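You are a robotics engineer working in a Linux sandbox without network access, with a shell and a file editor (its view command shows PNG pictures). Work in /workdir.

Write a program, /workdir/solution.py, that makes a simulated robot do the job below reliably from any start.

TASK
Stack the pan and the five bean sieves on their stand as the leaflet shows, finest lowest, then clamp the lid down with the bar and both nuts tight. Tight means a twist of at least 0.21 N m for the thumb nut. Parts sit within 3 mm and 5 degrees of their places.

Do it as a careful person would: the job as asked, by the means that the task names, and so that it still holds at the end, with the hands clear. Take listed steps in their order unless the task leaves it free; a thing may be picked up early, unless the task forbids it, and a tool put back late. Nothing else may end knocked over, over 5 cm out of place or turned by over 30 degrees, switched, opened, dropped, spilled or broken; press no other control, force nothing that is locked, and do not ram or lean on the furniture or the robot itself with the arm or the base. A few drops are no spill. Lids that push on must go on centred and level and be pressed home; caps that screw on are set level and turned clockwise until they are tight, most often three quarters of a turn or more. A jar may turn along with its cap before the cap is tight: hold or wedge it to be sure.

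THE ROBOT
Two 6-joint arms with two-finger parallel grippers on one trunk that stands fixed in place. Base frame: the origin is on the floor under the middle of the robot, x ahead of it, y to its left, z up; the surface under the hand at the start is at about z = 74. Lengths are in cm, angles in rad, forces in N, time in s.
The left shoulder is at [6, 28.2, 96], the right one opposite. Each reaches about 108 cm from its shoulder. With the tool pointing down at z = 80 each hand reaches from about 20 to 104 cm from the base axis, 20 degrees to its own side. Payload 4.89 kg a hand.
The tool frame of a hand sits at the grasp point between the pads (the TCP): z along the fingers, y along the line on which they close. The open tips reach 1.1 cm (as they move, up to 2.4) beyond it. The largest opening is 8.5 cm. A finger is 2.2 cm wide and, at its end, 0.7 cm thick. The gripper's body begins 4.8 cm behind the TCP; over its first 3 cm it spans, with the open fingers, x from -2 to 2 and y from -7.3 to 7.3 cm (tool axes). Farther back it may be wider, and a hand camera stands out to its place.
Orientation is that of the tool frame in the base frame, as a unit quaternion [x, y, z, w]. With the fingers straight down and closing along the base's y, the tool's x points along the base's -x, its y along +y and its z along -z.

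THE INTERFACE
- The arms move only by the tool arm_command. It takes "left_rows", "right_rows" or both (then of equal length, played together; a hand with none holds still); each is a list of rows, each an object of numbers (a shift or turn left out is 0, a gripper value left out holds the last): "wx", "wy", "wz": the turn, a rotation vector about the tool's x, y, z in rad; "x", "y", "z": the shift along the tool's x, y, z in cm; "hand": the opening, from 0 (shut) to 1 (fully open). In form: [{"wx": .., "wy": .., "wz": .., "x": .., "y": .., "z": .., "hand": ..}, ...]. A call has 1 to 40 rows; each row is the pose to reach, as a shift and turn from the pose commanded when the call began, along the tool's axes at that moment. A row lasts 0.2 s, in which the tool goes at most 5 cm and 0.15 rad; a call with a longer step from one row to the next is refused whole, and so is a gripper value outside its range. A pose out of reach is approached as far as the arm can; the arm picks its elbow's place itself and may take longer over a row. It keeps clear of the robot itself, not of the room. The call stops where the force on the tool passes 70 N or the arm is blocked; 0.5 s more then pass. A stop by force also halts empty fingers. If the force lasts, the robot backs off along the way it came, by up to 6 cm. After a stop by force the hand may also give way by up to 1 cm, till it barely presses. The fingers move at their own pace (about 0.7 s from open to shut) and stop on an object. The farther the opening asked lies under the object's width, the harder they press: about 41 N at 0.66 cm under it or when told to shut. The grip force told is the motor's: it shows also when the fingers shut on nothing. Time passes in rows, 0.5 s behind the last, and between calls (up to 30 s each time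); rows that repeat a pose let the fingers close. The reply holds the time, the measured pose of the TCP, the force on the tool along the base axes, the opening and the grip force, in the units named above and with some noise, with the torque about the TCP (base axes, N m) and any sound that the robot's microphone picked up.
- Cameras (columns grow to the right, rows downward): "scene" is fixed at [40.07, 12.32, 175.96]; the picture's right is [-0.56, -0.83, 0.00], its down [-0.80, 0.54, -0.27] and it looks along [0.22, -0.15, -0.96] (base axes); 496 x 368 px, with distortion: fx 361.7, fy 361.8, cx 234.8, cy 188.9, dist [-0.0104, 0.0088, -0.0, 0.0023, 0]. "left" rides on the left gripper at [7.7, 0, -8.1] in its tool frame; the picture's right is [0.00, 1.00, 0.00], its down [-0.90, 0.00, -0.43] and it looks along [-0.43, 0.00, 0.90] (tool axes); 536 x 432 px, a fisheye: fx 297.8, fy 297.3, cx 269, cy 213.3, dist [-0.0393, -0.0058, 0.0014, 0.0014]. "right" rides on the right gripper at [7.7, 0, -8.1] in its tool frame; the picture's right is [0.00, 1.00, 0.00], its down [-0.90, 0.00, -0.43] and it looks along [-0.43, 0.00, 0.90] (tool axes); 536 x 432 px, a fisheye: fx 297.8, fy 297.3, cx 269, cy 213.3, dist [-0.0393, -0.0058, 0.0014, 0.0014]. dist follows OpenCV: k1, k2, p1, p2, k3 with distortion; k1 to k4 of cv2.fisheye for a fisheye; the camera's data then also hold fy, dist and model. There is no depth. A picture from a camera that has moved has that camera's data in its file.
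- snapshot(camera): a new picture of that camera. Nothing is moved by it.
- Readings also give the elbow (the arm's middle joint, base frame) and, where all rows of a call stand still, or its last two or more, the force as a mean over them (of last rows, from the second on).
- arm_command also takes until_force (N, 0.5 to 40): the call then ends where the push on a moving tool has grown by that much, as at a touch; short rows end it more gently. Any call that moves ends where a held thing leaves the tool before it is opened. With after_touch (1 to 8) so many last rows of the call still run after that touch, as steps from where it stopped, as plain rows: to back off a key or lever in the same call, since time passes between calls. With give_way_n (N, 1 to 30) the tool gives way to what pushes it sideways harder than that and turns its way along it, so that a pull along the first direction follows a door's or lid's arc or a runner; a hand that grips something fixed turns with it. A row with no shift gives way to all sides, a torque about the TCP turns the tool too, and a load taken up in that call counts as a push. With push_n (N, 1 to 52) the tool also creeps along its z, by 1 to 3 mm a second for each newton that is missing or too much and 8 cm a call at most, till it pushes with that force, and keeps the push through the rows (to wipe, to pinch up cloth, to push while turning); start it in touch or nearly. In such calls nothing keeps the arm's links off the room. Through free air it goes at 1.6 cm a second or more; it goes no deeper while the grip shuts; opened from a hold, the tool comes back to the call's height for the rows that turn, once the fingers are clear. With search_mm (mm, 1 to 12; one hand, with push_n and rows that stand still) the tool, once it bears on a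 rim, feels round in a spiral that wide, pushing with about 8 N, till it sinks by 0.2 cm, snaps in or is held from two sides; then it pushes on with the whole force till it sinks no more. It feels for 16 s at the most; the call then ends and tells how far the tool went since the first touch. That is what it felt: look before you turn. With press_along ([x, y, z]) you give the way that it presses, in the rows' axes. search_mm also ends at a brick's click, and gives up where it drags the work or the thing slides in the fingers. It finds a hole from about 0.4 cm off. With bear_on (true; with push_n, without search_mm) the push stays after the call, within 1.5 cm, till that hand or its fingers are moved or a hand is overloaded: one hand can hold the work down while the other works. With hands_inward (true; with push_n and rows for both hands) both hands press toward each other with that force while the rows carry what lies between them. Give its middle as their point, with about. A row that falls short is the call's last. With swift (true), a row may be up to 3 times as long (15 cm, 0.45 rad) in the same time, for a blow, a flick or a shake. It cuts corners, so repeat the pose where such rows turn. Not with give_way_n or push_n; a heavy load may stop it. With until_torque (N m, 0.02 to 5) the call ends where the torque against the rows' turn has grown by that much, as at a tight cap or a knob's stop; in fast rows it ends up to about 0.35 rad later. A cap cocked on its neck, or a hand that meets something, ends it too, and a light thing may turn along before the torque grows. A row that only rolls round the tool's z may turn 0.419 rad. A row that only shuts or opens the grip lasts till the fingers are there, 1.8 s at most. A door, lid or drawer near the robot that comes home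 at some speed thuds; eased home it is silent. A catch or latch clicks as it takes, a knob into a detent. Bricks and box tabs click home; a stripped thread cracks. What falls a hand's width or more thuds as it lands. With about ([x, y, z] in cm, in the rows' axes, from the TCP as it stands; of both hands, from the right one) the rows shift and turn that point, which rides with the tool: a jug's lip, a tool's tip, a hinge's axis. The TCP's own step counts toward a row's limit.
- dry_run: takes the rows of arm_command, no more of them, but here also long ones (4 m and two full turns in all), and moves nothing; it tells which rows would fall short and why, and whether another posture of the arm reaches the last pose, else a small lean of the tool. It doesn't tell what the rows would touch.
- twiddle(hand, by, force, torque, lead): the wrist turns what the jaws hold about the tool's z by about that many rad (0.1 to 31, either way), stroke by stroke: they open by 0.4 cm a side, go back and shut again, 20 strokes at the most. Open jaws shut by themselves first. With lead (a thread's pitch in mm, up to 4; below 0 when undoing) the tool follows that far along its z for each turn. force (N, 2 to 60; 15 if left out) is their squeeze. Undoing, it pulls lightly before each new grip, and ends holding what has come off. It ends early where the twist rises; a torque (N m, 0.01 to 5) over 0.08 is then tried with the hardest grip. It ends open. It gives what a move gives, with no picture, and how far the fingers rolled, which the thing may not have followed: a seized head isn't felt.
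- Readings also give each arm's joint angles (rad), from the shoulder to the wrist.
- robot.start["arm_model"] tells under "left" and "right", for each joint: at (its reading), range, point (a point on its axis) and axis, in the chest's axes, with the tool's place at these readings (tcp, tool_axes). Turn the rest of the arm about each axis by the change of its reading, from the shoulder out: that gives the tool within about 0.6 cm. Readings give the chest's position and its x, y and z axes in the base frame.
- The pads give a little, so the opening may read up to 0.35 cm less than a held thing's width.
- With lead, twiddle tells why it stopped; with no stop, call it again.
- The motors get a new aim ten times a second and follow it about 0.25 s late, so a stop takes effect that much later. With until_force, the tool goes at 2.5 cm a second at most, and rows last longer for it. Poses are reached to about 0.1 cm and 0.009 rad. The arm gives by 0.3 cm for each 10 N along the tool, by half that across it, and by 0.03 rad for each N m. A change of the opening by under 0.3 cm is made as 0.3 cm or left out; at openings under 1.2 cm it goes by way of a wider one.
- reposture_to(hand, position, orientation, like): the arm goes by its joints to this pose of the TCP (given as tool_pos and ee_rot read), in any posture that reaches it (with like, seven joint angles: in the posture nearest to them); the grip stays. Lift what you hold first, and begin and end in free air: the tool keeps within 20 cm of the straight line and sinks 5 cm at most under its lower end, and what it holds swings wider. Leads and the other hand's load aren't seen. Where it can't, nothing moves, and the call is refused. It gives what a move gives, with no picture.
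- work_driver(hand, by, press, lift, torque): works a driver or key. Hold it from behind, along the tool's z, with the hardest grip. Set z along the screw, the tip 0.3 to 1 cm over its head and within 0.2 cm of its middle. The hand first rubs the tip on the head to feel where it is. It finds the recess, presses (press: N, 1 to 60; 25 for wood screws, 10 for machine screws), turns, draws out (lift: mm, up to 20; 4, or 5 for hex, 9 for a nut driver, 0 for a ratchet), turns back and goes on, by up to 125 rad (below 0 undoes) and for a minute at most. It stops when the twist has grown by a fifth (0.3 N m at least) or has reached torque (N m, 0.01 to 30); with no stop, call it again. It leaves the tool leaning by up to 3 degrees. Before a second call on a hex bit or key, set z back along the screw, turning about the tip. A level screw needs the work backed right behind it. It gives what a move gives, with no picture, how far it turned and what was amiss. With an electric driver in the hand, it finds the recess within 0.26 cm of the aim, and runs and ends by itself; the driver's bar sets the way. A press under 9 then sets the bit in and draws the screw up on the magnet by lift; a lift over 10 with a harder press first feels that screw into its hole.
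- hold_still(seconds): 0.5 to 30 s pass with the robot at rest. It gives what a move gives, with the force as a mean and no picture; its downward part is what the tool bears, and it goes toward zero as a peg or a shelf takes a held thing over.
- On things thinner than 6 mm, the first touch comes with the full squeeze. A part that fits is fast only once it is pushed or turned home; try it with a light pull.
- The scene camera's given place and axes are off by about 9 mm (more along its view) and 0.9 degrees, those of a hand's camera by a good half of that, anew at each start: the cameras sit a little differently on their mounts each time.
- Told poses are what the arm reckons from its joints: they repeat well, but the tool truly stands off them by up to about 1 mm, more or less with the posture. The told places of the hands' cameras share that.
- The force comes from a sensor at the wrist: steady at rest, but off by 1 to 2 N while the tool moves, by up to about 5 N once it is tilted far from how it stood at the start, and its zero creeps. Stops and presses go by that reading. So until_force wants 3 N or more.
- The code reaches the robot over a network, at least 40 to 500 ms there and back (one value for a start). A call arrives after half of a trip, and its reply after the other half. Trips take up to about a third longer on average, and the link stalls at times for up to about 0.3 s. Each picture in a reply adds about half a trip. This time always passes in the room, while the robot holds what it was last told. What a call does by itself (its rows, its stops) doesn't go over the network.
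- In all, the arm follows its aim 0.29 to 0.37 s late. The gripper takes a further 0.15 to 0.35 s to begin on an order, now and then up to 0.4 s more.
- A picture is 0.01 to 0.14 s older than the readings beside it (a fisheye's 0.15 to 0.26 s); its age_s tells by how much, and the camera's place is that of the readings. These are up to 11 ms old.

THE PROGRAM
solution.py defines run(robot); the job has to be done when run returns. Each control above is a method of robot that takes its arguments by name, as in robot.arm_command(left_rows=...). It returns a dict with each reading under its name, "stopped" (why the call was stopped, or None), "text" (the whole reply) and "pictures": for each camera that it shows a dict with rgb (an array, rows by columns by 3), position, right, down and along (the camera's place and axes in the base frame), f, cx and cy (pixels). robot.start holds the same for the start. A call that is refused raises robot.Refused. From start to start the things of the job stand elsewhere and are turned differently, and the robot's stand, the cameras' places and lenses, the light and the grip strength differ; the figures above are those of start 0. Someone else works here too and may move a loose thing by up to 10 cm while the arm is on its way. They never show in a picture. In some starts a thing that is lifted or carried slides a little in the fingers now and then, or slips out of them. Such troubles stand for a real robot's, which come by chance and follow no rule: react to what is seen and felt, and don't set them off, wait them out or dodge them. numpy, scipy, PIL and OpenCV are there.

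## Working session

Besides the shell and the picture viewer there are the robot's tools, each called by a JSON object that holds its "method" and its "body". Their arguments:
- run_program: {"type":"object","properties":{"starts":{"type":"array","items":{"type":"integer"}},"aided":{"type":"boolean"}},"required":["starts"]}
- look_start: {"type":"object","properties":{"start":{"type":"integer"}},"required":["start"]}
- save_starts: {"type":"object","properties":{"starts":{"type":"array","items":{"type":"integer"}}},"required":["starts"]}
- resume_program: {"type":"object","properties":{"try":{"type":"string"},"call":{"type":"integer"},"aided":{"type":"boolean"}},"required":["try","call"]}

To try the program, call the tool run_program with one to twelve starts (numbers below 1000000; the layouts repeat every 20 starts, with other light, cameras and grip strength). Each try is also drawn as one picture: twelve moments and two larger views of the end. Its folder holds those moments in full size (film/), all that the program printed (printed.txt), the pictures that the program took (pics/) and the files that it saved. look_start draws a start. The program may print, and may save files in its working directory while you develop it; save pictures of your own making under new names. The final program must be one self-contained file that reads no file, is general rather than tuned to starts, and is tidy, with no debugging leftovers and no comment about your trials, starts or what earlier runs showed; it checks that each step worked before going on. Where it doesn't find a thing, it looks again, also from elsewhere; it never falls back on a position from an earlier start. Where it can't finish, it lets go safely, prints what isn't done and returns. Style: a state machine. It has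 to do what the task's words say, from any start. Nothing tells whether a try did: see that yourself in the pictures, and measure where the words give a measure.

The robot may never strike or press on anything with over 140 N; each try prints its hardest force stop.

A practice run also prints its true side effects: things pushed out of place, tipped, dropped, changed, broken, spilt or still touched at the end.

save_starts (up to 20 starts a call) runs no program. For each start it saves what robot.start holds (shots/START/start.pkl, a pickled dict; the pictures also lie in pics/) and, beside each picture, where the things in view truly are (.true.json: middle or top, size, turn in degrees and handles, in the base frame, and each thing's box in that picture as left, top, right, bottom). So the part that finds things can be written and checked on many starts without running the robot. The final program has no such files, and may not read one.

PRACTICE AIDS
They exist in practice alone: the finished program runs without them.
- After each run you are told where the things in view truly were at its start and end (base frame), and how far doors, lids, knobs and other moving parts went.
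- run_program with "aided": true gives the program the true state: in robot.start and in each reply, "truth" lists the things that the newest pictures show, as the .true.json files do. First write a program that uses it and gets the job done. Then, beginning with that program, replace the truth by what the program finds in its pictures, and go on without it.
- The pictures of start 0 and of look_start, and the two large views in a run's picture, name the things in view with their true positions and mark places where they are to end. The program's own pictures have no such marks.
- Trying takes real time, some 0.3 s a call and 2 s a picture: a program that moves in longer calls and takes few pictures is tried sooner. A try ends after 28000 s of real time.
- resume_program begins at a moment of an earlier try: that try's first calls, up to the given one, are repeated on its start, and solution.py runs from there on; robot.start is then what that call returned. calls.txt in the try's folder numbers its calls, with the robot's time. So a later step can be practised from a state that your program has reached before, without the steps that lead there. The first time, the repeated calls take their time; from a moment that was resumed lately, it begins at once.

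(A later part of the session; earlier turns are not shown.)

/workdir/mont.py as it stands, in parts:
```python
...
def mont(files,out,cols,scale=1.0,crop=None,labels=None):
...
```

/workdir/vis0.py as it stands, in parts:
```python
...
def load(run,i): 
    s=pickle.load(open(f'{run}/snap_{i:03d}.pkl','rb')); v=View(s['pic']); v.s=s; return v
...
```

{"method": "run_program", "body": {"starts": [1,2,3,7,10,12,15,16], "aided": true}}

```text
start 1: the program ran to its end; ended at 53 s after 37 calls; force stops 0; side effects: none; picture: runs/007_start1/film.png
truly, at the start (base frame, cm): sieve stand middle [68.4, -10.3, 85.1], turned -91.0 degrees; silver catch pan middle [52.2, -31.2, 75.8], turned -18.0 degrees; blue sieve middle [60.8, 19.4, 75.8], turned -103.0 degrees; green sieve middle [70.6, -33.2, 75.8], turned -25.0 degrees; yellow sieve middle [80.0, 18.9, 75.8], turned 168.0 degrees; orange sieve middle [82.2, 1.5, 75.8], turned -91.0 degrees; red sieve middle [54.8, 5.0, 75.8], turned -88.0 degrees; sieve lid middle [82.3, -13.9, 75.7], turned 90.0 degrees; black clamp bar middle [58.0, -12.0, 74.6], turned -90.0 degrees; thumb nut middle [46.2, -13.3, 74.8], turned 32.0 degrees; thumb nut middle [86.2, -31.8, 74.8], turned 175.0 degrees; cork stopper middle [65.5, 30.0, 75.1], turned 90.0 degrees; cork stopper middle [72.3, 30.0, 75.1], turned 90.0 degrees; cork stopper middle [65.5, 36.8, 75.1], turned 90.0 degrees; cork stopper middle [72.3, 36.8, 75.1], turned 90.0 degrees; cork stopper middle [79.1, 30.0, 75.1], turned 90.0 degrees
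truly, at the end (base frame, cm): sieve stand middle [68.4, -10.3, 85.1], turned -91.0 degrees; silver catch pan middle [52.2, -31.2, 75.8], turned -18.0 degrees; blue sieve middle [60.8, 19.4, 75.8], turned -103.0 degrees; green sieve middle [70.6, -33.2, 75.8], turned -25.0 degrees; yellow sieve middle [80.0, 18.9, 75.8], turned 168.0 degrees; orange sieve middle [82.2, 1.5, 75.8], turned -91.0 degrees; red sieve middle [54.8, 5.0, 75.8], turned -88.0 degrees; sieve lid middle [82.3, -13.9, 75.7], turned 90.0 degrees; black clamp bar middle [58.0, -12.0, 74.6], turned -90.0 degrees; thumb nut middle [46.2, -13.3, 74.8], turned 32.0 degrees; thumb nut middle [86.2, -31.8, 74.8], turned 175.0 degrees; cork stopper middle [65.5, 36.8, 75.1], turned 90.0 degrees; cork stopper middle [65.5, 30.0, 75.1], turned 90.0 degrees; cork stopper middle [72.3, 36.8, 75.1], turned 90.0 degrees; cork stopper middle [72.3, 30.0, 75.1], turned 90.0 degrees
[array([ 60.22,  18.2 , 102.42]), array([ 63.31, -36.16, 109.38])]
left [ 63.02  -5.83 103.97] 1.691 1.694478390768575 [ 63.04  -5.8  104.  ]
left [ 58.02  -5.76 112.99] 0.567 0.571244392674882 [ 58.04  -5.8  113.  ]
left [ 63.01  -5.78 103.04] -0.6 -0.59659425859655 [ 63.04  -5.8  103.  ]
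left [ 61.02  -5.79 108.02] -1.724 -1.7203235125650078 [ 61.04  -5.8  108.  ]
right [ 62.2  -13.48 104.02] 1.703 1.6970826535599013 [ 62.16 -13.47 104.  ]
right [ 57.18 -13.46 112.98] 0.634 0.6279109540381373 [ 57.16 -13.47 113.  ]
right [ 62.2  -13.51 103.07] -0.593 -0.5983861631384766 [ 62.16 -13.47 103.  ]
right [ 60.17 -13.42 107.97] -1.684 -1.6901087851999792 [ 60.16 -13.47 108.  ]
robot time 53.2 calls 37 real 86 wall 17:40:41 cpu 0.5

start 2: the program ran to its end; ended at 52 s after 37 calls; force stops 0; side effects: none; picture: runs/007_start2/film.png
truly, at the start (base frame, cm): sieve stand middle [62.3, -2.8, 85.1], turned -90.0 degrees; silver catch pan middle [74.5, -22.9, 75.8], turned -91.0 degrees; blue sieve middle [63.4, 20.8, 75.8], turned -84.0 degrees; green sieve middle [79.3, -41.1, 75.8], turned -41.0 degrees; yellow sieve middle [79.7, 23.8, 75.8], turned -84.0 degrees; orange sieve middle [77.7, 10.2, 75.8], turned -95.0 degrees; red sieve middle [39.5, 10.5, 75.8], turned -35.0 degrees; sieve lid middle [77.4, -6.6, 75.7], turned 100.0 degrees; black clamp bar middle [43.3, -17.0, 74.6], turned -117.0 degrees; thumb nut middle [59.1, -22.0, 74.8], turned -109.0 degrees; thumb nut middle [52.2, -29.5, 74.8], turned -76.0 degrees; cork stopper middle [60.5, 35.0, 75.1], turned 90.0 degrees; cork stopper middle [67.3, 35.0, 75.1], turned 90.0 degrees; cork stopper middle [60.5, 41.8, 75.1], turned 90.0 degrees; cork stopper middle [67.3, 41.8, 75.1], turned 90.0 degrees; cork stopper middle [74.1, 35.0, 75.1], turned 90.0 degrees
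truly, at the end (base frame, cm): sieve stand middle [62.3, -2.8, 85.1], turned -90.0 degrees; silver catch pan middle [74.5, -22.9, 75.8], turned -91.0 degrees; blue sieve middle [63.4, 20.8, 75.8], turned -84.0 degrees; green sieve middle [79.3, -41.1, 75.8], turned -41.0 degrees; yellow sieve middle [79.7, 23.8, 75.8], turned -84.0 degrees; orange sieve middle [77.7, 10.2, 75.8], turned -95.0 degrees; red sieve middle [39.5, 10.5, 75.8], turned -35.0 degrees; sieve lid middle [77.4, -6.6, 75.7], turned 100.0 degrees; black clamp bar middle [43.3, -17.0, 74.6], turned -117.0 degrees; thumb nut middle [59.1, -22.0, 74.8], turned -109.0 degrees; thumb nut middle [52.2, -29.5, 74.8], turned -76.0 degrees; cork stopper middle [60.5, 41.8, 75.1], turned 90.0 degrees; cork stopper middle [60.5, 35.0, 75.1], turned 90.0 degrees; cork stopper middle [67.3, 41.8, 75.1], turned 90.0 degrees; cork stopper middle [67.3, 35.0, 75.1], turned 90.0 degrees; cork stopper middle [74.1, 41.8, 75.1], turned 90.0 degrees
[array([ 59.15,  31.34, 108.39]), array([ 64.8 , -26.2 , 106.66])]
left [ 56.64   1.62 103.97] 1.702 1.705519692372885 [ 56.82   1.56 104.  ]
left [ 51.87   1.54 113.07] 0.553 0.5602514908620004 [ 51.82   1.56 113.  ]
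left [ 56.89   1.48 103.04] -0.604 -0.6007321560198982 [ 56.82   1.56 103.  ]
left [ 54.8    1.55 107.98] -1.714 -1.708089049450848 [ 54.82   1.56 108.  ]
right [ 56.66  -6.81 103.92] 1.703 1.699566013019508 [ 56.56  -6.8  104.  ]
right [ 51.52  -6.8  112.98] 0.646 0.6403893514609593 [ 51.56  -6.8  113.  ]
right [ 56.55  -6.79 103.01] -0.597 -0.6030418290318451 [ 56.56  -6.8  103.  ]
right [ 54.54  -6.8  108.  ] -1.682 -1.6870536733174122 [ 54.56  -6.8  108.  ]
robot time 51.3 calls 37 real 78 wall 17:40:30 cpu 0.6

start 3: the program ran to its end; ended at 58 s after 37 calls; force stops 0; side effects: none; picture: runs/007_start3/film.png
truly, at the start (base frame, cm): sieve stand middle [64.8, -6.4, 85.1], turned -88.0 degrees; silver catch pan middle [77.5, -23.5, 75.8], turned 90.0 degrees; blue sieve middle [63.2, 24.9, 75.8], turned -155.0 degrees; green sieve middle [60.3, -39.4, 75.8], turned -105.0 degrees; yellow sieve middle [77.5, 20.0, 75.8], turned -90.0 degrees; orange sieve middle [78.5, 6.5, 75.8], turned -90.0 degrees; red sieve middle [58.7, 10.9, 75.8], turned -89.0 degrees; sieve lid middle [78.5, -9.5, 75.7], turned 90.0 degrees; black clamp bar middle [47.8, -5.6, 74.6], turned -53.0 degrees; thumb nut middle [59.6, -21.5, 74.8], turned -17.0 degrees; thumb nut middle [64.6, -28.6, 74.8], turned -173.0 degrees; cork stopper middle [67.3, 35.0, 75.1], turned 90.0 degrees; cork stopper middle [74.1, 35.0, 75.1], turned 90.0 degrees; cork stopper middle [60.5, 35.0, 75.1], turned 90.0 degrees; cork stopper middle [67.3, 41.8, 75.1], turned 90.0 degrees; cork stopper middle [74.1, 41.8, 75.1], turned 90.0 degrees
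truly, at the end (base frame, cm): sieve stand middle [64.8, -6.4, 85.1], turned -88.0 degrees; silver catch pan middle [77.5, -23.5, 75.8], turned 90.0 degrees; blue sieve middle [63.2, 24.9, 75.8], turned -155.0 degrees; green sieve middle [60.3, -39.4, 75.8], turned -105.0 degrees; yellow sieve middle [77.5, 20.0, 75.8], turned -90.0 degrees; orange sieve middle [78.5, 6.5, 75.8], turned -90.0 degrees; red sieve middle [58.7, 10.9, 75.8], turned -89.0 degrees; sieve lid middle [78.5, -9.5, 75.7], turned 90.0 degrees; black clamp bar middle [47.8, -5.6, 74.6], turned -53.0 degrees; thumb nut middle [59.6, -21.5, 74.8], turned -17.0 degrees; thumb nut middle [64.6, -28.6, 74.8], turned -173.0 degrees; cork stopper middle [60.5, 35.0, 75.1], turned 90.0 degrees; cork stopper middle [67.3, 41.8, 75.1], turned 90.0 degrees; cork stopper middle [67.3, 35.0, 75.1], turned 90.0 degrees; cork stopper middle [74.1, 41.8, 75.1], turned 90.0 degrees; cork stopper middle [74.1, 35.0, 75.1], turned 90.0 degrees
[array([70.1 , 31.19, 99.44]), array([ 51.97, -21.1 , 100.95])]
left [ 59.28  -1.87 104.02] 1.703 1.7095873157150931 [ 59.4   -1.95 104.  ]
left [ 54.36  -1.98 112.92] 0.557 0.5610444733791264 [ 54.4   -1.95 113.  ]
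left [ 59.31  -1.95 102.97] -0.607 -0.6034710284835008 [ 59.4   -1.95 103.  ]
left [ 57.43  -1.94 108.07] -1.717 -1.7132926820704135 [ 57.4   -1.95 108.  ]
right [ 58.84 -10.01 103.98] 1.705 1.6982342100182999 [ 58.81 -10.02 104.  ]
right [ 53.77 -10.04 113.01] 0.634 0.6274055879849669 [ 53.81 -10.02 113.  ]
right [ 58.84 -10.03 103.01] -0.592 -0.5984851540135026 [ 58.81 -10.02 103.  ]
right [ 56.75 -10.05 107.92] -1.684 -1.6898242334196825 [ 56.81 -10.02 108.  ]
robot time 57.2 calls 37 real 85 wall 17:40:38 cpu 0.6

start 7: the program ran to its end; ended at 56 s after 37 calls; force stops 0; side effects: none; picture: runs/007_start7/film.png
truly, at the start (base frame, cm): sieve stand middle [58.1, -21.4, 85.1], turned -88.0 degrees; silver catch pan middle [69.2, -46.2, 75.8], turned 55.0 degrees; blue sieve middle [58.8, 3.6, 75.8], turned -99.0 degrees; green sieve middle [49.1, -56.5, 75.8], turned 90.0 degrees; yellow sieve middle [73.8, 9.1, 75.8], turned -97.0 degrees; orange sieve middle [72.3, -6.8, 75.8], turned -93.0 degrees; red sieve middle [34.2, -4.6, 75.8], turned -17.0 degrees; sieve lid middle [72.5, -22.4, 75.7], turned 84.0 degrees; black clamp bar middle [48.0, -22.0, 74.6], turned -90.0 degrees; thumb nut middle [47.6, -6.6, 74.8], turned 113.0 degrees; thumb nut middle [45.5, -36.6, 74.8], turned 74.0 degrees; cork stopper middle [55.5, 20.0, 75.1], turned 90.0 degrees; cork stopper middle [62.3, 20.0, 75.1], turned 90.0 degrees; cork stopper middle [69.1, 20.0, 75.1], turned 90.0 degrees; cork stopper middle [55.5, 26.8, 75.1], turned 90.0 degrees; cork stopper middle [62.3, 26.8, 75.1], turned 90.0 degrees
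truly, at the end (base frame, cm): sieve stand middle [58.1, -21.4, 85.1], turned -88.0 degrees; silver catch pan middle [69.2, -46.2, 75.8], turned 55.0 degrees; blue sieve middle [58.8, 3.6, 75.8], turned -99.0 degrees; green sieve middle [49.1, -56.5, 75.8], turned 90.0 degrees; yellow sieve middle [73.8, 9.1, 75.8], turned -97.0 degrees; orange sieve middle [72.3, -6.8, 75.8], turned -93.0 degrees; red sieve middle [34.2, -4.6, 75.8], turned -17.0 degrees; sieve lid middle [72.5, -22.4, 75.7], turned 84.0 degrees; black clamp bar middle [48.0, -22.0, 74.6], turned -90.0 degrees; thumb nut middle [47.6, -6.6, 74.8], turned 113.0 degrees; thumb nut middle [45.5, -36.6, 74.8], turned 74.0 degrees; cork stopper middle [55.5, 26.8, 75.1], turned 90.0 degrees; oak display block middle [59.5, 50.2, 75.6], turned -90.0 degrees; cork stopper middle [62.3, 26.8, 75.1], turned 90.0 degrees; cork stopper middle [55.5, 20.0, 75.1], turned 90.0 degrees; clear hood middle [72.5, 52.0, 78.5], turned -90.0 degrees
[array([ 55.71,   6.18, 102.23]), array([ 61.93, -44.67, 104.71])]
left [ 53.54 -15.96 103.88] 1.696 1.6982651951997294 [ 53.66 -15.99 104.  ]
left [ 48.69 -15.95 113.03] 0.557 0.5624075526041703 [ 48.66 -15.99 113.  ]
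left [ 53.62 -15.92 103.  ] -0.607 -0.6027342100438178 [ 53.66 -15.99 103.  ]
left [ 51.7  -16.04 107.98] -1.724 -1.7204402027390167 [ 51.66 -15.99 108.  ]
right [ 51.58 -23.99 104.05] 1.705 1.6982274432287419 [ 51.59 -23.97 104.  ]
right [ 46.63 -23.98 112.95] 0.623 0.6160713780087037 [ 46.59 -23.97 113.  ]
right [ 51.5  -23.95 103.  ] -0.595 -0.6000773889877067 [ 51.59 -23.97 103.  ]
right [ 49.56 -23.98 107.99] -1.688 -1.693158792811852 [ 49.59 -23.97 108.  ]
robot time 55.6 calls 37 real 85 wall 17:40:03 cpu 0.5

start 10: the program ran to its end; ended at 54 s after 37 calls; force stops 0; side effects: none; picture: runs/007_start10/film.png
truly, at the start (base frame, cm): sieve stand middle [60.6, -10.6, 85.1], turned 0.0 degrees; silver catch pan middle [72.6, -40.1, 75.8], turned 91.0 degrees; blue sieve middle [64.0, 6.6, 75.8], turned -101.0 degrees; green sieve middle [55.8, -42.8, 75.8], turned -65.0 degrees; yellow sieve middle [84.2, 14.4, 75.8], turned -89.0 degrees; orange sieve middle [77.9, -0.1, 75.8], turned -91.0 degrees; red sieve middle [42.5, 7.3, 75.8], turned 55.0 degrees; sieve lid middle [77.8, -18.3, 75.7], turned 84.0 degrees; black clamp bar middle [56.5, -27.2, 74.6], turned 179.0 degrees; thumb nut middle [43.7, -5.9, 74.8], turned -26.0 degrees; thumb nut middle [43.3, -13.6, 74.8], turned -59.0 degrees; cork stopper middle [67.3, 25.0, 75.1], turned 90.0 degrees; cork stopper middle [60.5, 25.0, 75.1], turned 90.0 degrees; cork stopper middle [74.1, 25.0, 75.1], turned 90.0 degrees; cork stopper middle [67.3, 31.8, 75.1], turned 90.0 degrees; cork stopper middle [60.5, 31.8, 75.1], turned 90.0 degrees
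truly, at the end (base frame, cm): sieve stand middle [60.6, -10.6, 85.1], turned 0.0 degrees; silver catch pan middle [72.6, -40.1, 75.8], turned 91.0 degrees; blue sieve middle [64.0, 6.6, 75.8], turned -101.0 degrees; green sieve middle [55.8, -42.8, 75.8], turned -65.0 degrees; yellow sieve middle [84.2, 14.4, 75.8], turned -89.0 degrees; orange sieve middle [77.9, -0.1, 75.8], turned -91.0 degrees; red sieve middle [42.5, 7.3, 75.8], turned 55.0 degrees; sieve lid middle [77.8, -18.3, 75.7], turned 84.0 degrees; black clamp bar middle [56.5, -27.2, 74.6], turned 179.0 degrees; thumb nut middle [43.7, -5.9, 74.8], turned -26.0 degrees; thumb nut middle [43.3, -13.6, 74.8], turned -59.0 degrees; cork stopper middle [60.5, 31.8, 75.1], turned 90.0 degrees; cork stopper middle [60.5, 25.0, 75.1], turned 90.0 degrees; cork stopper middle [67.3, 31.8, 75.1], turned 90.0 degrees; oak display block middle [64.5, 55.2, 75.6], turned -90.0 degrees; cork stopper middle [67.3, 25.0, 75.1], turned 90.0 degrees
[array([ 66.66,  15.98, 101.49]), array([ 56.53, -28.91, 100.31])]
left [ 55.74  -5.72 103.79] 1.695 1.698367006648331 [ 55.56  -5.74 104.  ]
left [ 50.53  -5.74 112.98] 0.555 0.5594951813058167 [ 50.56  -5.74 113.  ]
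left [ 55.52  -5.73 103.  ] -0.607 -0.604183450390595 [ 55.56  -5.74 103.  ]
left [ 53.54  -5.72 107.99] -1.721 -1.7151641548347456 [ 53.56  -5.74 108.  ]
right [ 54.46 -14.06 104.02] 1.702 1.6967354107984853 [ 54.53 -14.09 104.  ]
right [ 49.51 -14.05 113.  ] 0.635 0.6303396386243811 [ 49.53 -14.09 113.  ]
right [ 54.55 -14.15 102.98] -0.595 -0.6008402309836072 [ 54.53 -14.09 103.  ]
right [ 52.51 -14.05 107.94] -1.684 -1.689938384561473 [ 52.53 -14.09 108.  ]
robot time 53.3 calls 37 real 80 wall 17:40:35 cpu 0.5

start 12: the program ran to its end; ended at 57 s after 37 calls; force stops 0; side effects: none; picture: runs/007_start12/film.png
truly, at the start (base frame, cm): sieve stand middle [46.3, -21.4, 85.1], turned 169.0 degrees; silver catch pan middle [72.6, -29.1, 75.8], turned 88.0 degrees; blue sieve middle [56.2, 20.4, 75.8], turned -2.0 degrees; green sieve middle [53.2, -43.5, 75.8], turned 34.0 degrees; yellow sieve middle [76.6, 19.6, 75.8], turned 77.0 degrees; orange sieve middle [68.4, 3.0, 75.8], turned -100.0 degrees; red sieve middle [51.8, 6.3, 75.8], turned -70.0 degrees; sieve lid middle [69.0, -14.5, 75.7], turned -35.0 degrees; black clamp bar middle [38.9, 7.7, 74.6], turned -83.0 degrees; thumb nut middle [63.7, -30.1, 74.8], turned -6.0 degrees; thumb nut middle [54.6, -8.4, 74.8], turned 34.0 degrees; cork stopper middle [69.1, 36.8, 75.1], turned 90.0 degrees; cork stopper middle [69.1, 30.0, 75.1], turned 90.0 degrees; cork stopper middle [62.3, 36.8, 75.1], turned 90.0 degrees; cork stopper middle [62.3, 30.0, 75.1], turned 90.0 degrees; black loupe middle [75.5, 41.0, 76.0], turned 90.0 degrees
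truly, at the end (base frame, cm): sieve stand middle [46.3, -21.4, 85.1], turned 169.0 degrees; silver catch pan middle [72.6, -29.1, 75.8], turned 88.0 degrees; blue sieve middle [56.2, 20.4, 75.8], turned -2.0 degrees; green sieve middle [53.2, -43.5, 75.8], turned 34.0 degrees; yellow sieve middle [76.6, 19.6, 75.8], turned 77.0 degrees; orange sieve middle [68.4, 3.0, 75.8], turned -100.0 degrees; red sieve middle [51.8, 6.3, 75.8], turned -70.0 degrees; sieve lid middle [69.0, -14.5, 75.7], turned -35.0 degrees; black clamp bar middle [38.9, 7.7, 74.6], turned -83.0 degrees; thumb nut middle [63.7, -30.1, 74.8], turned -6.0 degrees; thumb nut middle [54.6, -8.4, 74.8], turned 34.0 degrees; cork stopper middle [55.5, 30.0, 75.1], turned 90.0 degrees; cork stopper middle [62.3, 36.8, 75.1], turned 90.0 degrees; cork stopper middle [62.3, 30.0, 75.1], turned 90.0 degrees; cork stopper middle [69.1, 36.8, 75.1], turned 90.0 degrees; cork stopper middle [69.1, 30.0, 75.1], turned 90.0 degrees
[array([67.95, 34.28, 99.56]), array([ 61.84, -26.07, 105.27])]
left [ 42.31 -15.39 103.97] 1.695 1.6994256539785608 [ 42.54 -15.49 104.  ]
left [ 37.52 -15.45 112.97] 0.543 0.5479955392539235 [ 37.54 -15.49 113.  ]
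left [ 42.53 -15.45 103.  ] -0.606 -0.60137834209318 [ 42.54 -15.49 103.  ]
left [ 40.61 -15.55 108.04] -1.723 -1.7183131410918069 [ 40.54 -15.49 108.  ]
right [ 40.03 -24.56 104.05] 1.71 1.7017895288004166 [ 40.07 -24.59 104.  ]
right [ 35.06 -24.6  113.01] 0.623 0.6149460070030655 [ 35.07 -24.59 113.  ]
right [ 40.02 -24.61 102.99] -0.586 -0.5943887705498785 [ 40.07 -24.59 103.  ]
right [ 38.06 -24.61 108.01] -1.689 -1.6964365789507463 [ 38.07 -24.59 108.  ]
robot time 56.2 calls 37 real 81 wall 17:40:00 cpu 0.6

start 15: the program ran to its end; ended at 59 s after 37 calls; force stops 0; side effects: none; picture: runs/007_start15/film.png
truly, at the start (base frame, cm): sieve stand middle [74.9, -2.6, 85.1], turned 92.0 degrees; silver catch pan middle [92.7, -35.3, 75.8], turned -75.0 degrees; blue sieve middle [74.6, 18.0, 75.8], turned -95.0 degrees; green sieve middle [72.8, -25.7, 75.8], turned -94.0 degrees; yellow sieve middle [87.5, 20.0, 75.8], turned -90.0 degrees; orange sieve middle [88.5, 6.5, 75.8], turned -90.0 degrees; red sieve middle [59.5, 11.7, 75.8], turned 158.0 degrees; sieve lid middle [88.5, -9.5, 75.7], turned 90.0 degrees; black clamp bar middle [56.3, -6.7, 74.6], turned 72.0 degrees; thumb nut middle [71.2, -16.2, 74.8], turned -117.0 degrees; thumb nut middle [63.0, -33.3, 74.8], turned -164.0 degrees; cork stopper middle [70.5, 35.0, 75.1], turned 90.0 degrees; cork stopper middle [70.5, 41.8, 75.1], turned 90.0 degrees; cork stopper middle [77.3, 35.0, 75.1], turned 90.0 degrees; cork stopper middle [77.3, 41.8, 75.1], turned 90.0 degrees; cork stopper middle [84.1, 35.0, 75.1], turned 90.0 degrees
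truly, at the end (base frame, cm): sieve stand middle [74.9, -2.6, 85.1], turned 92.0 degrees; silver catch pan middle [92.7, -35.3, 75.8], turned -75.0 degrees; blue sieve middle [74.6, 18.0, 75.8], turned -95.0 degrees; green sieve middle [72.8, -25.7, 75.8], turned -94.0 degrees; yellow sieve middle [87.5, 20.0, 75.8], turned -90.0 degrees; orange sieve middle [88.5, 6.5, 75.8], turned -90.0 degrees; red sieve middle [59.5, 11.7, 75.8], turned 158.0 degrees; sieve lid middle [88.5, -9.5, 75.7], turned 90.0 degrees; black clamp bar middle [56.3, -6.7, 74.6], turned 72.0 degrees; thumb nut middle [71.2, -16.2, 74.8], turned -117.0 degrees; thumb nut middle [63.0, -33.3, 74.8], turned -164.0 degrees; cork stopper middle [70.5, 41.8, 75.1], turned 90.0 degrees; cork stopper middle [70.5, 35.0, 75.1], turned 90.0 degrees
[array([ 67.08,  33.66, 104.81]), array([ 67.75, -30.52, 100.22])]
left [ 68.89   1.19 104.01] 1.7 1.7059741413628622 [ 69.02   1.2  104.  ]
left [ 63.96   1.22 112.95] 0.567 0.5715036552483199 [ 64.02   1.2  113.  ]
left [ 69.02   1.23 103.01] -0.604 -0.5999798565094068 [ 69.02   1.2  103.  ]
left [ 67.02   1.16 108.03] -1.717 -1.7125983580480337 [ 67.02   1.2  108.  ]
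right [ 68.85  -6.09 103.92] 1.703 1.699896948519525 [ 68.82  -6.08 104.  ]
right [ 63.79  -6.09 112.98] 0.63 0.6272117233253445 [ 63.82  -6.08 113.  ]
right [ 68.88  -6.07 102.98] -0.599 -0.6036135770865414 [ 68.82  -6.08 103.  ]
right [ 66.81  -6.1  108.05] -1.682 -1.686040516626063 [ 66.82  -6.08 108.  ]
robot time 58.1 calls 37 real 81 wall 17:39:58 cpu 0.6

start 16: the program ran to its end; ended at 56 s after 37 calls; force stops 0; side effects: none; picture: runs/007_start16/film.png
truly, at the start (base frame, cm): sieve stand middle [67.2, -16.6, 85.1], turned -89.0 degrees; silver catch pan middle [77.4, -39.7, 75.8], turned -29.0 degrees; blue sieve middle [73.8, 11.5, 75.8], turned -112.0 degrees; green sieve middle [56.6, -41.7, 75.8], turned 161.0 degrees; yellow sieve middle [92.6, 16.1, 75.8], turned 162.0 degrees; orange sieve middle [83.5, -3.5, 75.8], turned -90.0 degrees; red sieve middle [57.0, 5.3, 75.8], turned 171.0 degrees; sieve lid middle [83.3, -18.7, 75.7], turned 88.0 degrees; black clamp bar middle [51.8, -22.3, 74.6], turned 121.0 degrees; thumb nut middle [49.1, -10.4, 74.8], turned 92.0 degrees; thumb nut middle [61.0, -53.3, 74.8], turned -93.0 degrees; cork stopper middle [65.5, 25.0, 75.1], turned 90.0 degrees; cork stopper middle [65.5, 31.8, 75.1], turned 90.0 degrees; cork stopper middle [72.3, 25.0, 75.1], turned 90.0 degrees; cork stopper middle [72.3, 31.8, 75.1], turned 90.0 degrees; cork stopper middle [79.1, 25.0, 75.1], turned 90.0 degrees
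truly, at the end (base frame, cm): sieve stand middle [67.2, -16.6, 85.1], turned -89.0 degrees; silver catch pan middle [77.4, -39.7, 75.8], turned -29.0 degrees; blue sieve middle [73.8, 11.5, 75.8], turned -112.0 degrees; green sieve middle [56.6, -41.7, 75.8], turned 161.0 degrees; yellow sieve middle [92.6, 16.1, 75.8], turned 162.0 degrees; orange sieve middle [83.5, -3.5, 75.8], turned -90.0 degrees; red sieve middle [57.0, 5.3, 75.8], turned 171.0 degrees; sieve lid middle [83.3, -18.7, 75.7], turned 88.0 degrees; black clamp bar middle [51.8, -22.3, 74.6], turned 121.0 degrees; thumb nut middle [49.1, -10.4, 74.8], turned 92.0 degrees; thumb nut middle [61.0, -53.3, 74.8], turned -93.0 degrees; cork stopper middle [65.5, 31.8, 75.1], turned 90.0 degrees; cork stopper middle [65.5, 25.0, 75.1], turned 90.0 degrees; cork stopper middle [72.3, 31.8, 75.1], turned 90.0 degrees; oak display block middle [69.5, 55.2, 75.6], turned -90.0 degrees; cork stopper middle [72.3, 25.0, 75.1], turned 90.0 degrees
[array([ 56.44,  18.72, 105.76]), array([ 65.34, -45.47,  99.16])]
left [ 62.13 -11.77 104.  ] 1.696 1.6987731967572843 [ 62.14 -11.76 104.  ]
left [ 57.2  -11.72 113.06] 0.56 0.5648362088870797 [ 57.14 -11.76 113.  ]
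left [ 62.13 -11.74 103.07] -0.604 -0.6001783494827873 [ 62.14 -11.76 103.  ]
left [ 60.1  -11.77 107.92] -1.721 -1.7184312015354264 [ 60.14 -11.76 108.  ]
right [ 60.57 -19.22 103.92] 1.7 1.692514420380423 [ 60.73 -19.28 104.  ]
right [ 55.76 -19.24 112.97] 0.628 0.6217209103158581 [ 55.73 -19.28 113.  ]
right [ 60.74 -19.27 102.99] -0.595 -0.5981733604361885 [ 60.73 -19.28 103.  ]
right [ 58.64 -19.31 108.  ] -1.695 -1.6983242925442523 [ 58.73 -19.28 108.  ]
robot time 56.0 calls 37 real 84 wall 17:40:03 cpu 0.6
```

```bash
cd /workdir && cat > logs.py <<'E'
import pickle,numpy as np
def read(run):
    out=[]
    with open(f'/workdir/runs/{run}/log.pkl','rb') as f:
        while True:
            try: out.append(pickle.load(f))
            except EOFError: return out
def shots(run):
    "list of dict(side,pic,read,truth,call)"
    last={}; out=[]
    for i,(n,k,r) in enumerate(read(run)):
        if 'left_tool_pos' in r or 'right_tool_pos' in r: last={**last,**{a:b for a,b in r.items() if a not in('pictures','truth')}}
        if n=='snapshot':
            t=r.get('truth'); t=t['things'] if isinstance(t,dict) else t
            out.append(dict(side=k['camera'],pic=r['pictures'][k['camera']],read=last,truth=t,call=i))
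    return out
E
python3 -c "
from logs import *; from mont import *
ims=[s['pic']['rgb'][...,::-1].copy() for s in shots('007_start15')]
mont(ims,'v/a.png',4,scale=0.9,labels=list(range(len(ims))))
r=read('007_start15'); print(r[1][2].keys()); print(r[1][2]['text']); print(r[3][2].keys()); print(r[3][2]['text'])
"
```

```text
dict_keys(['stopped', 'text', 'clock', 'left_tool_pos', 'left_ee_rot', 'left_wrist_force', 'left_torque', 'left_width', 'left_gripper_force', 'left_joint angles', 'left_elbow', 'right_tool_pos', 'right_ee_rot', 'right_wrist_force', 'right_torque', 'right_width', 'right_gripper_force', 'right_joint angles', 'right_elbow', "left joints allow a turn about the tool's z of", "right joints allow a turn about the tool's z of", 'chest position', 'chest axes', 'truth', 'pictures'])
clock: 2.4
left_tool_pos: [50.0, 30.02, 114.04]
left_ee_rot: [-0.001, 1.0, 0.0, 0.001]
left_wrist_force: [0.0, -0.5, -0.4]
left_torque: [0.06, -0.01, -0.01]
left_width: 0.0
left_gripper_force: 25.7
left_joint angles: [-0.033, -0.134, 0.0, 1.702, 1.571, 1.569, -0.031]
left_elbow: [0.4, 41.09, 138.09]
right_tool_pos: [49.97, -30.04, 114.02]
right_ee_rot: [0.0, 1.0, 0.0, 0.001]
right_wrist_force: [0.5, 0.2, -0.2]
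right_torque: [-0.02, 0.06, 0.0]
right_width: 0.0
right_gripper_force: 24.8
right_joint angles: [-0.033, -0.134, 0.0, 1.703, 1.571, 1.571, -0.033]
right_elbow: [0.31, -41.1, 138.08]
left joints allow a turn about the tool's z of: [2.967, -2.967]
right joints allow a turn about the tool's z of: [2.967, -2.967]
chest position: [0.0, -0.01, 96.01]
chest axes: [[1.0, 0.0, 0.0], [0.0, 1.0, 0.0], [0.0, 0.0, 1.0]]
dict_keys(['stopped', 'text', 'clock', 'left_tool_pos', 'left_ee_rot', 'left_wrist_force', 'left_mean force', 'left_torque', 'left_width', 'left_gripper_force', 'left_joint angles', 'left_elbow', 'right_tool_pos', 'right_ee_rot', 'right_wrist_force', 'right_mean force', 'right_torque', 'right_width', 'right_gripper_force', 'right_joint angles', 'right_elbow', 'chest position', 'chest axes', 'truth', 'pictures'])
clock: 5.0
left_tool_pos: [50.02, 30.03, 114.03]
left_ee_rot: [-0.001, 1.0, 0.0, 0.001]
left_wrist_force: [0.0, -0.5, -0.4]
left_mean force: [-0.13, -0.56, -0.44]
left_torque: [0.07, 0.0, -0.01]
left_width: 0.0
left_gripper_force: 25.1
left_joint angles: [-0.033, -0.133, 0.0, 1.702, 1.571, 1.569, -0.031]
left_elbow: [0.4, 41.09, 138.09]
right_tool_pos: [50.01, -30.04, 114.0]
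right_ee_rot: [0.0, 1.0, 0.0, 0.0]
right_wrist_force: [0.3, 0.2, -0.1]
right_mean force: [0.24, 0.24, -0.08]
right_torque: [-0.03, 0.05, 0.0]
right_width: 0.0
right_gripper_force: 24.0
right_joint angles: [-0.033, -0.133, 0.0, 1.702, 1.569, 1.571, -0.033]
right_elbow: [0.4, -41.1, 138.11]
chest position: [0.01, -0.01, 96.01]
chest axes: [[1.0, 0.0, 0.0], [0.0, 1.0, 0.0], [0.0, 0.0, 1.0]]
```

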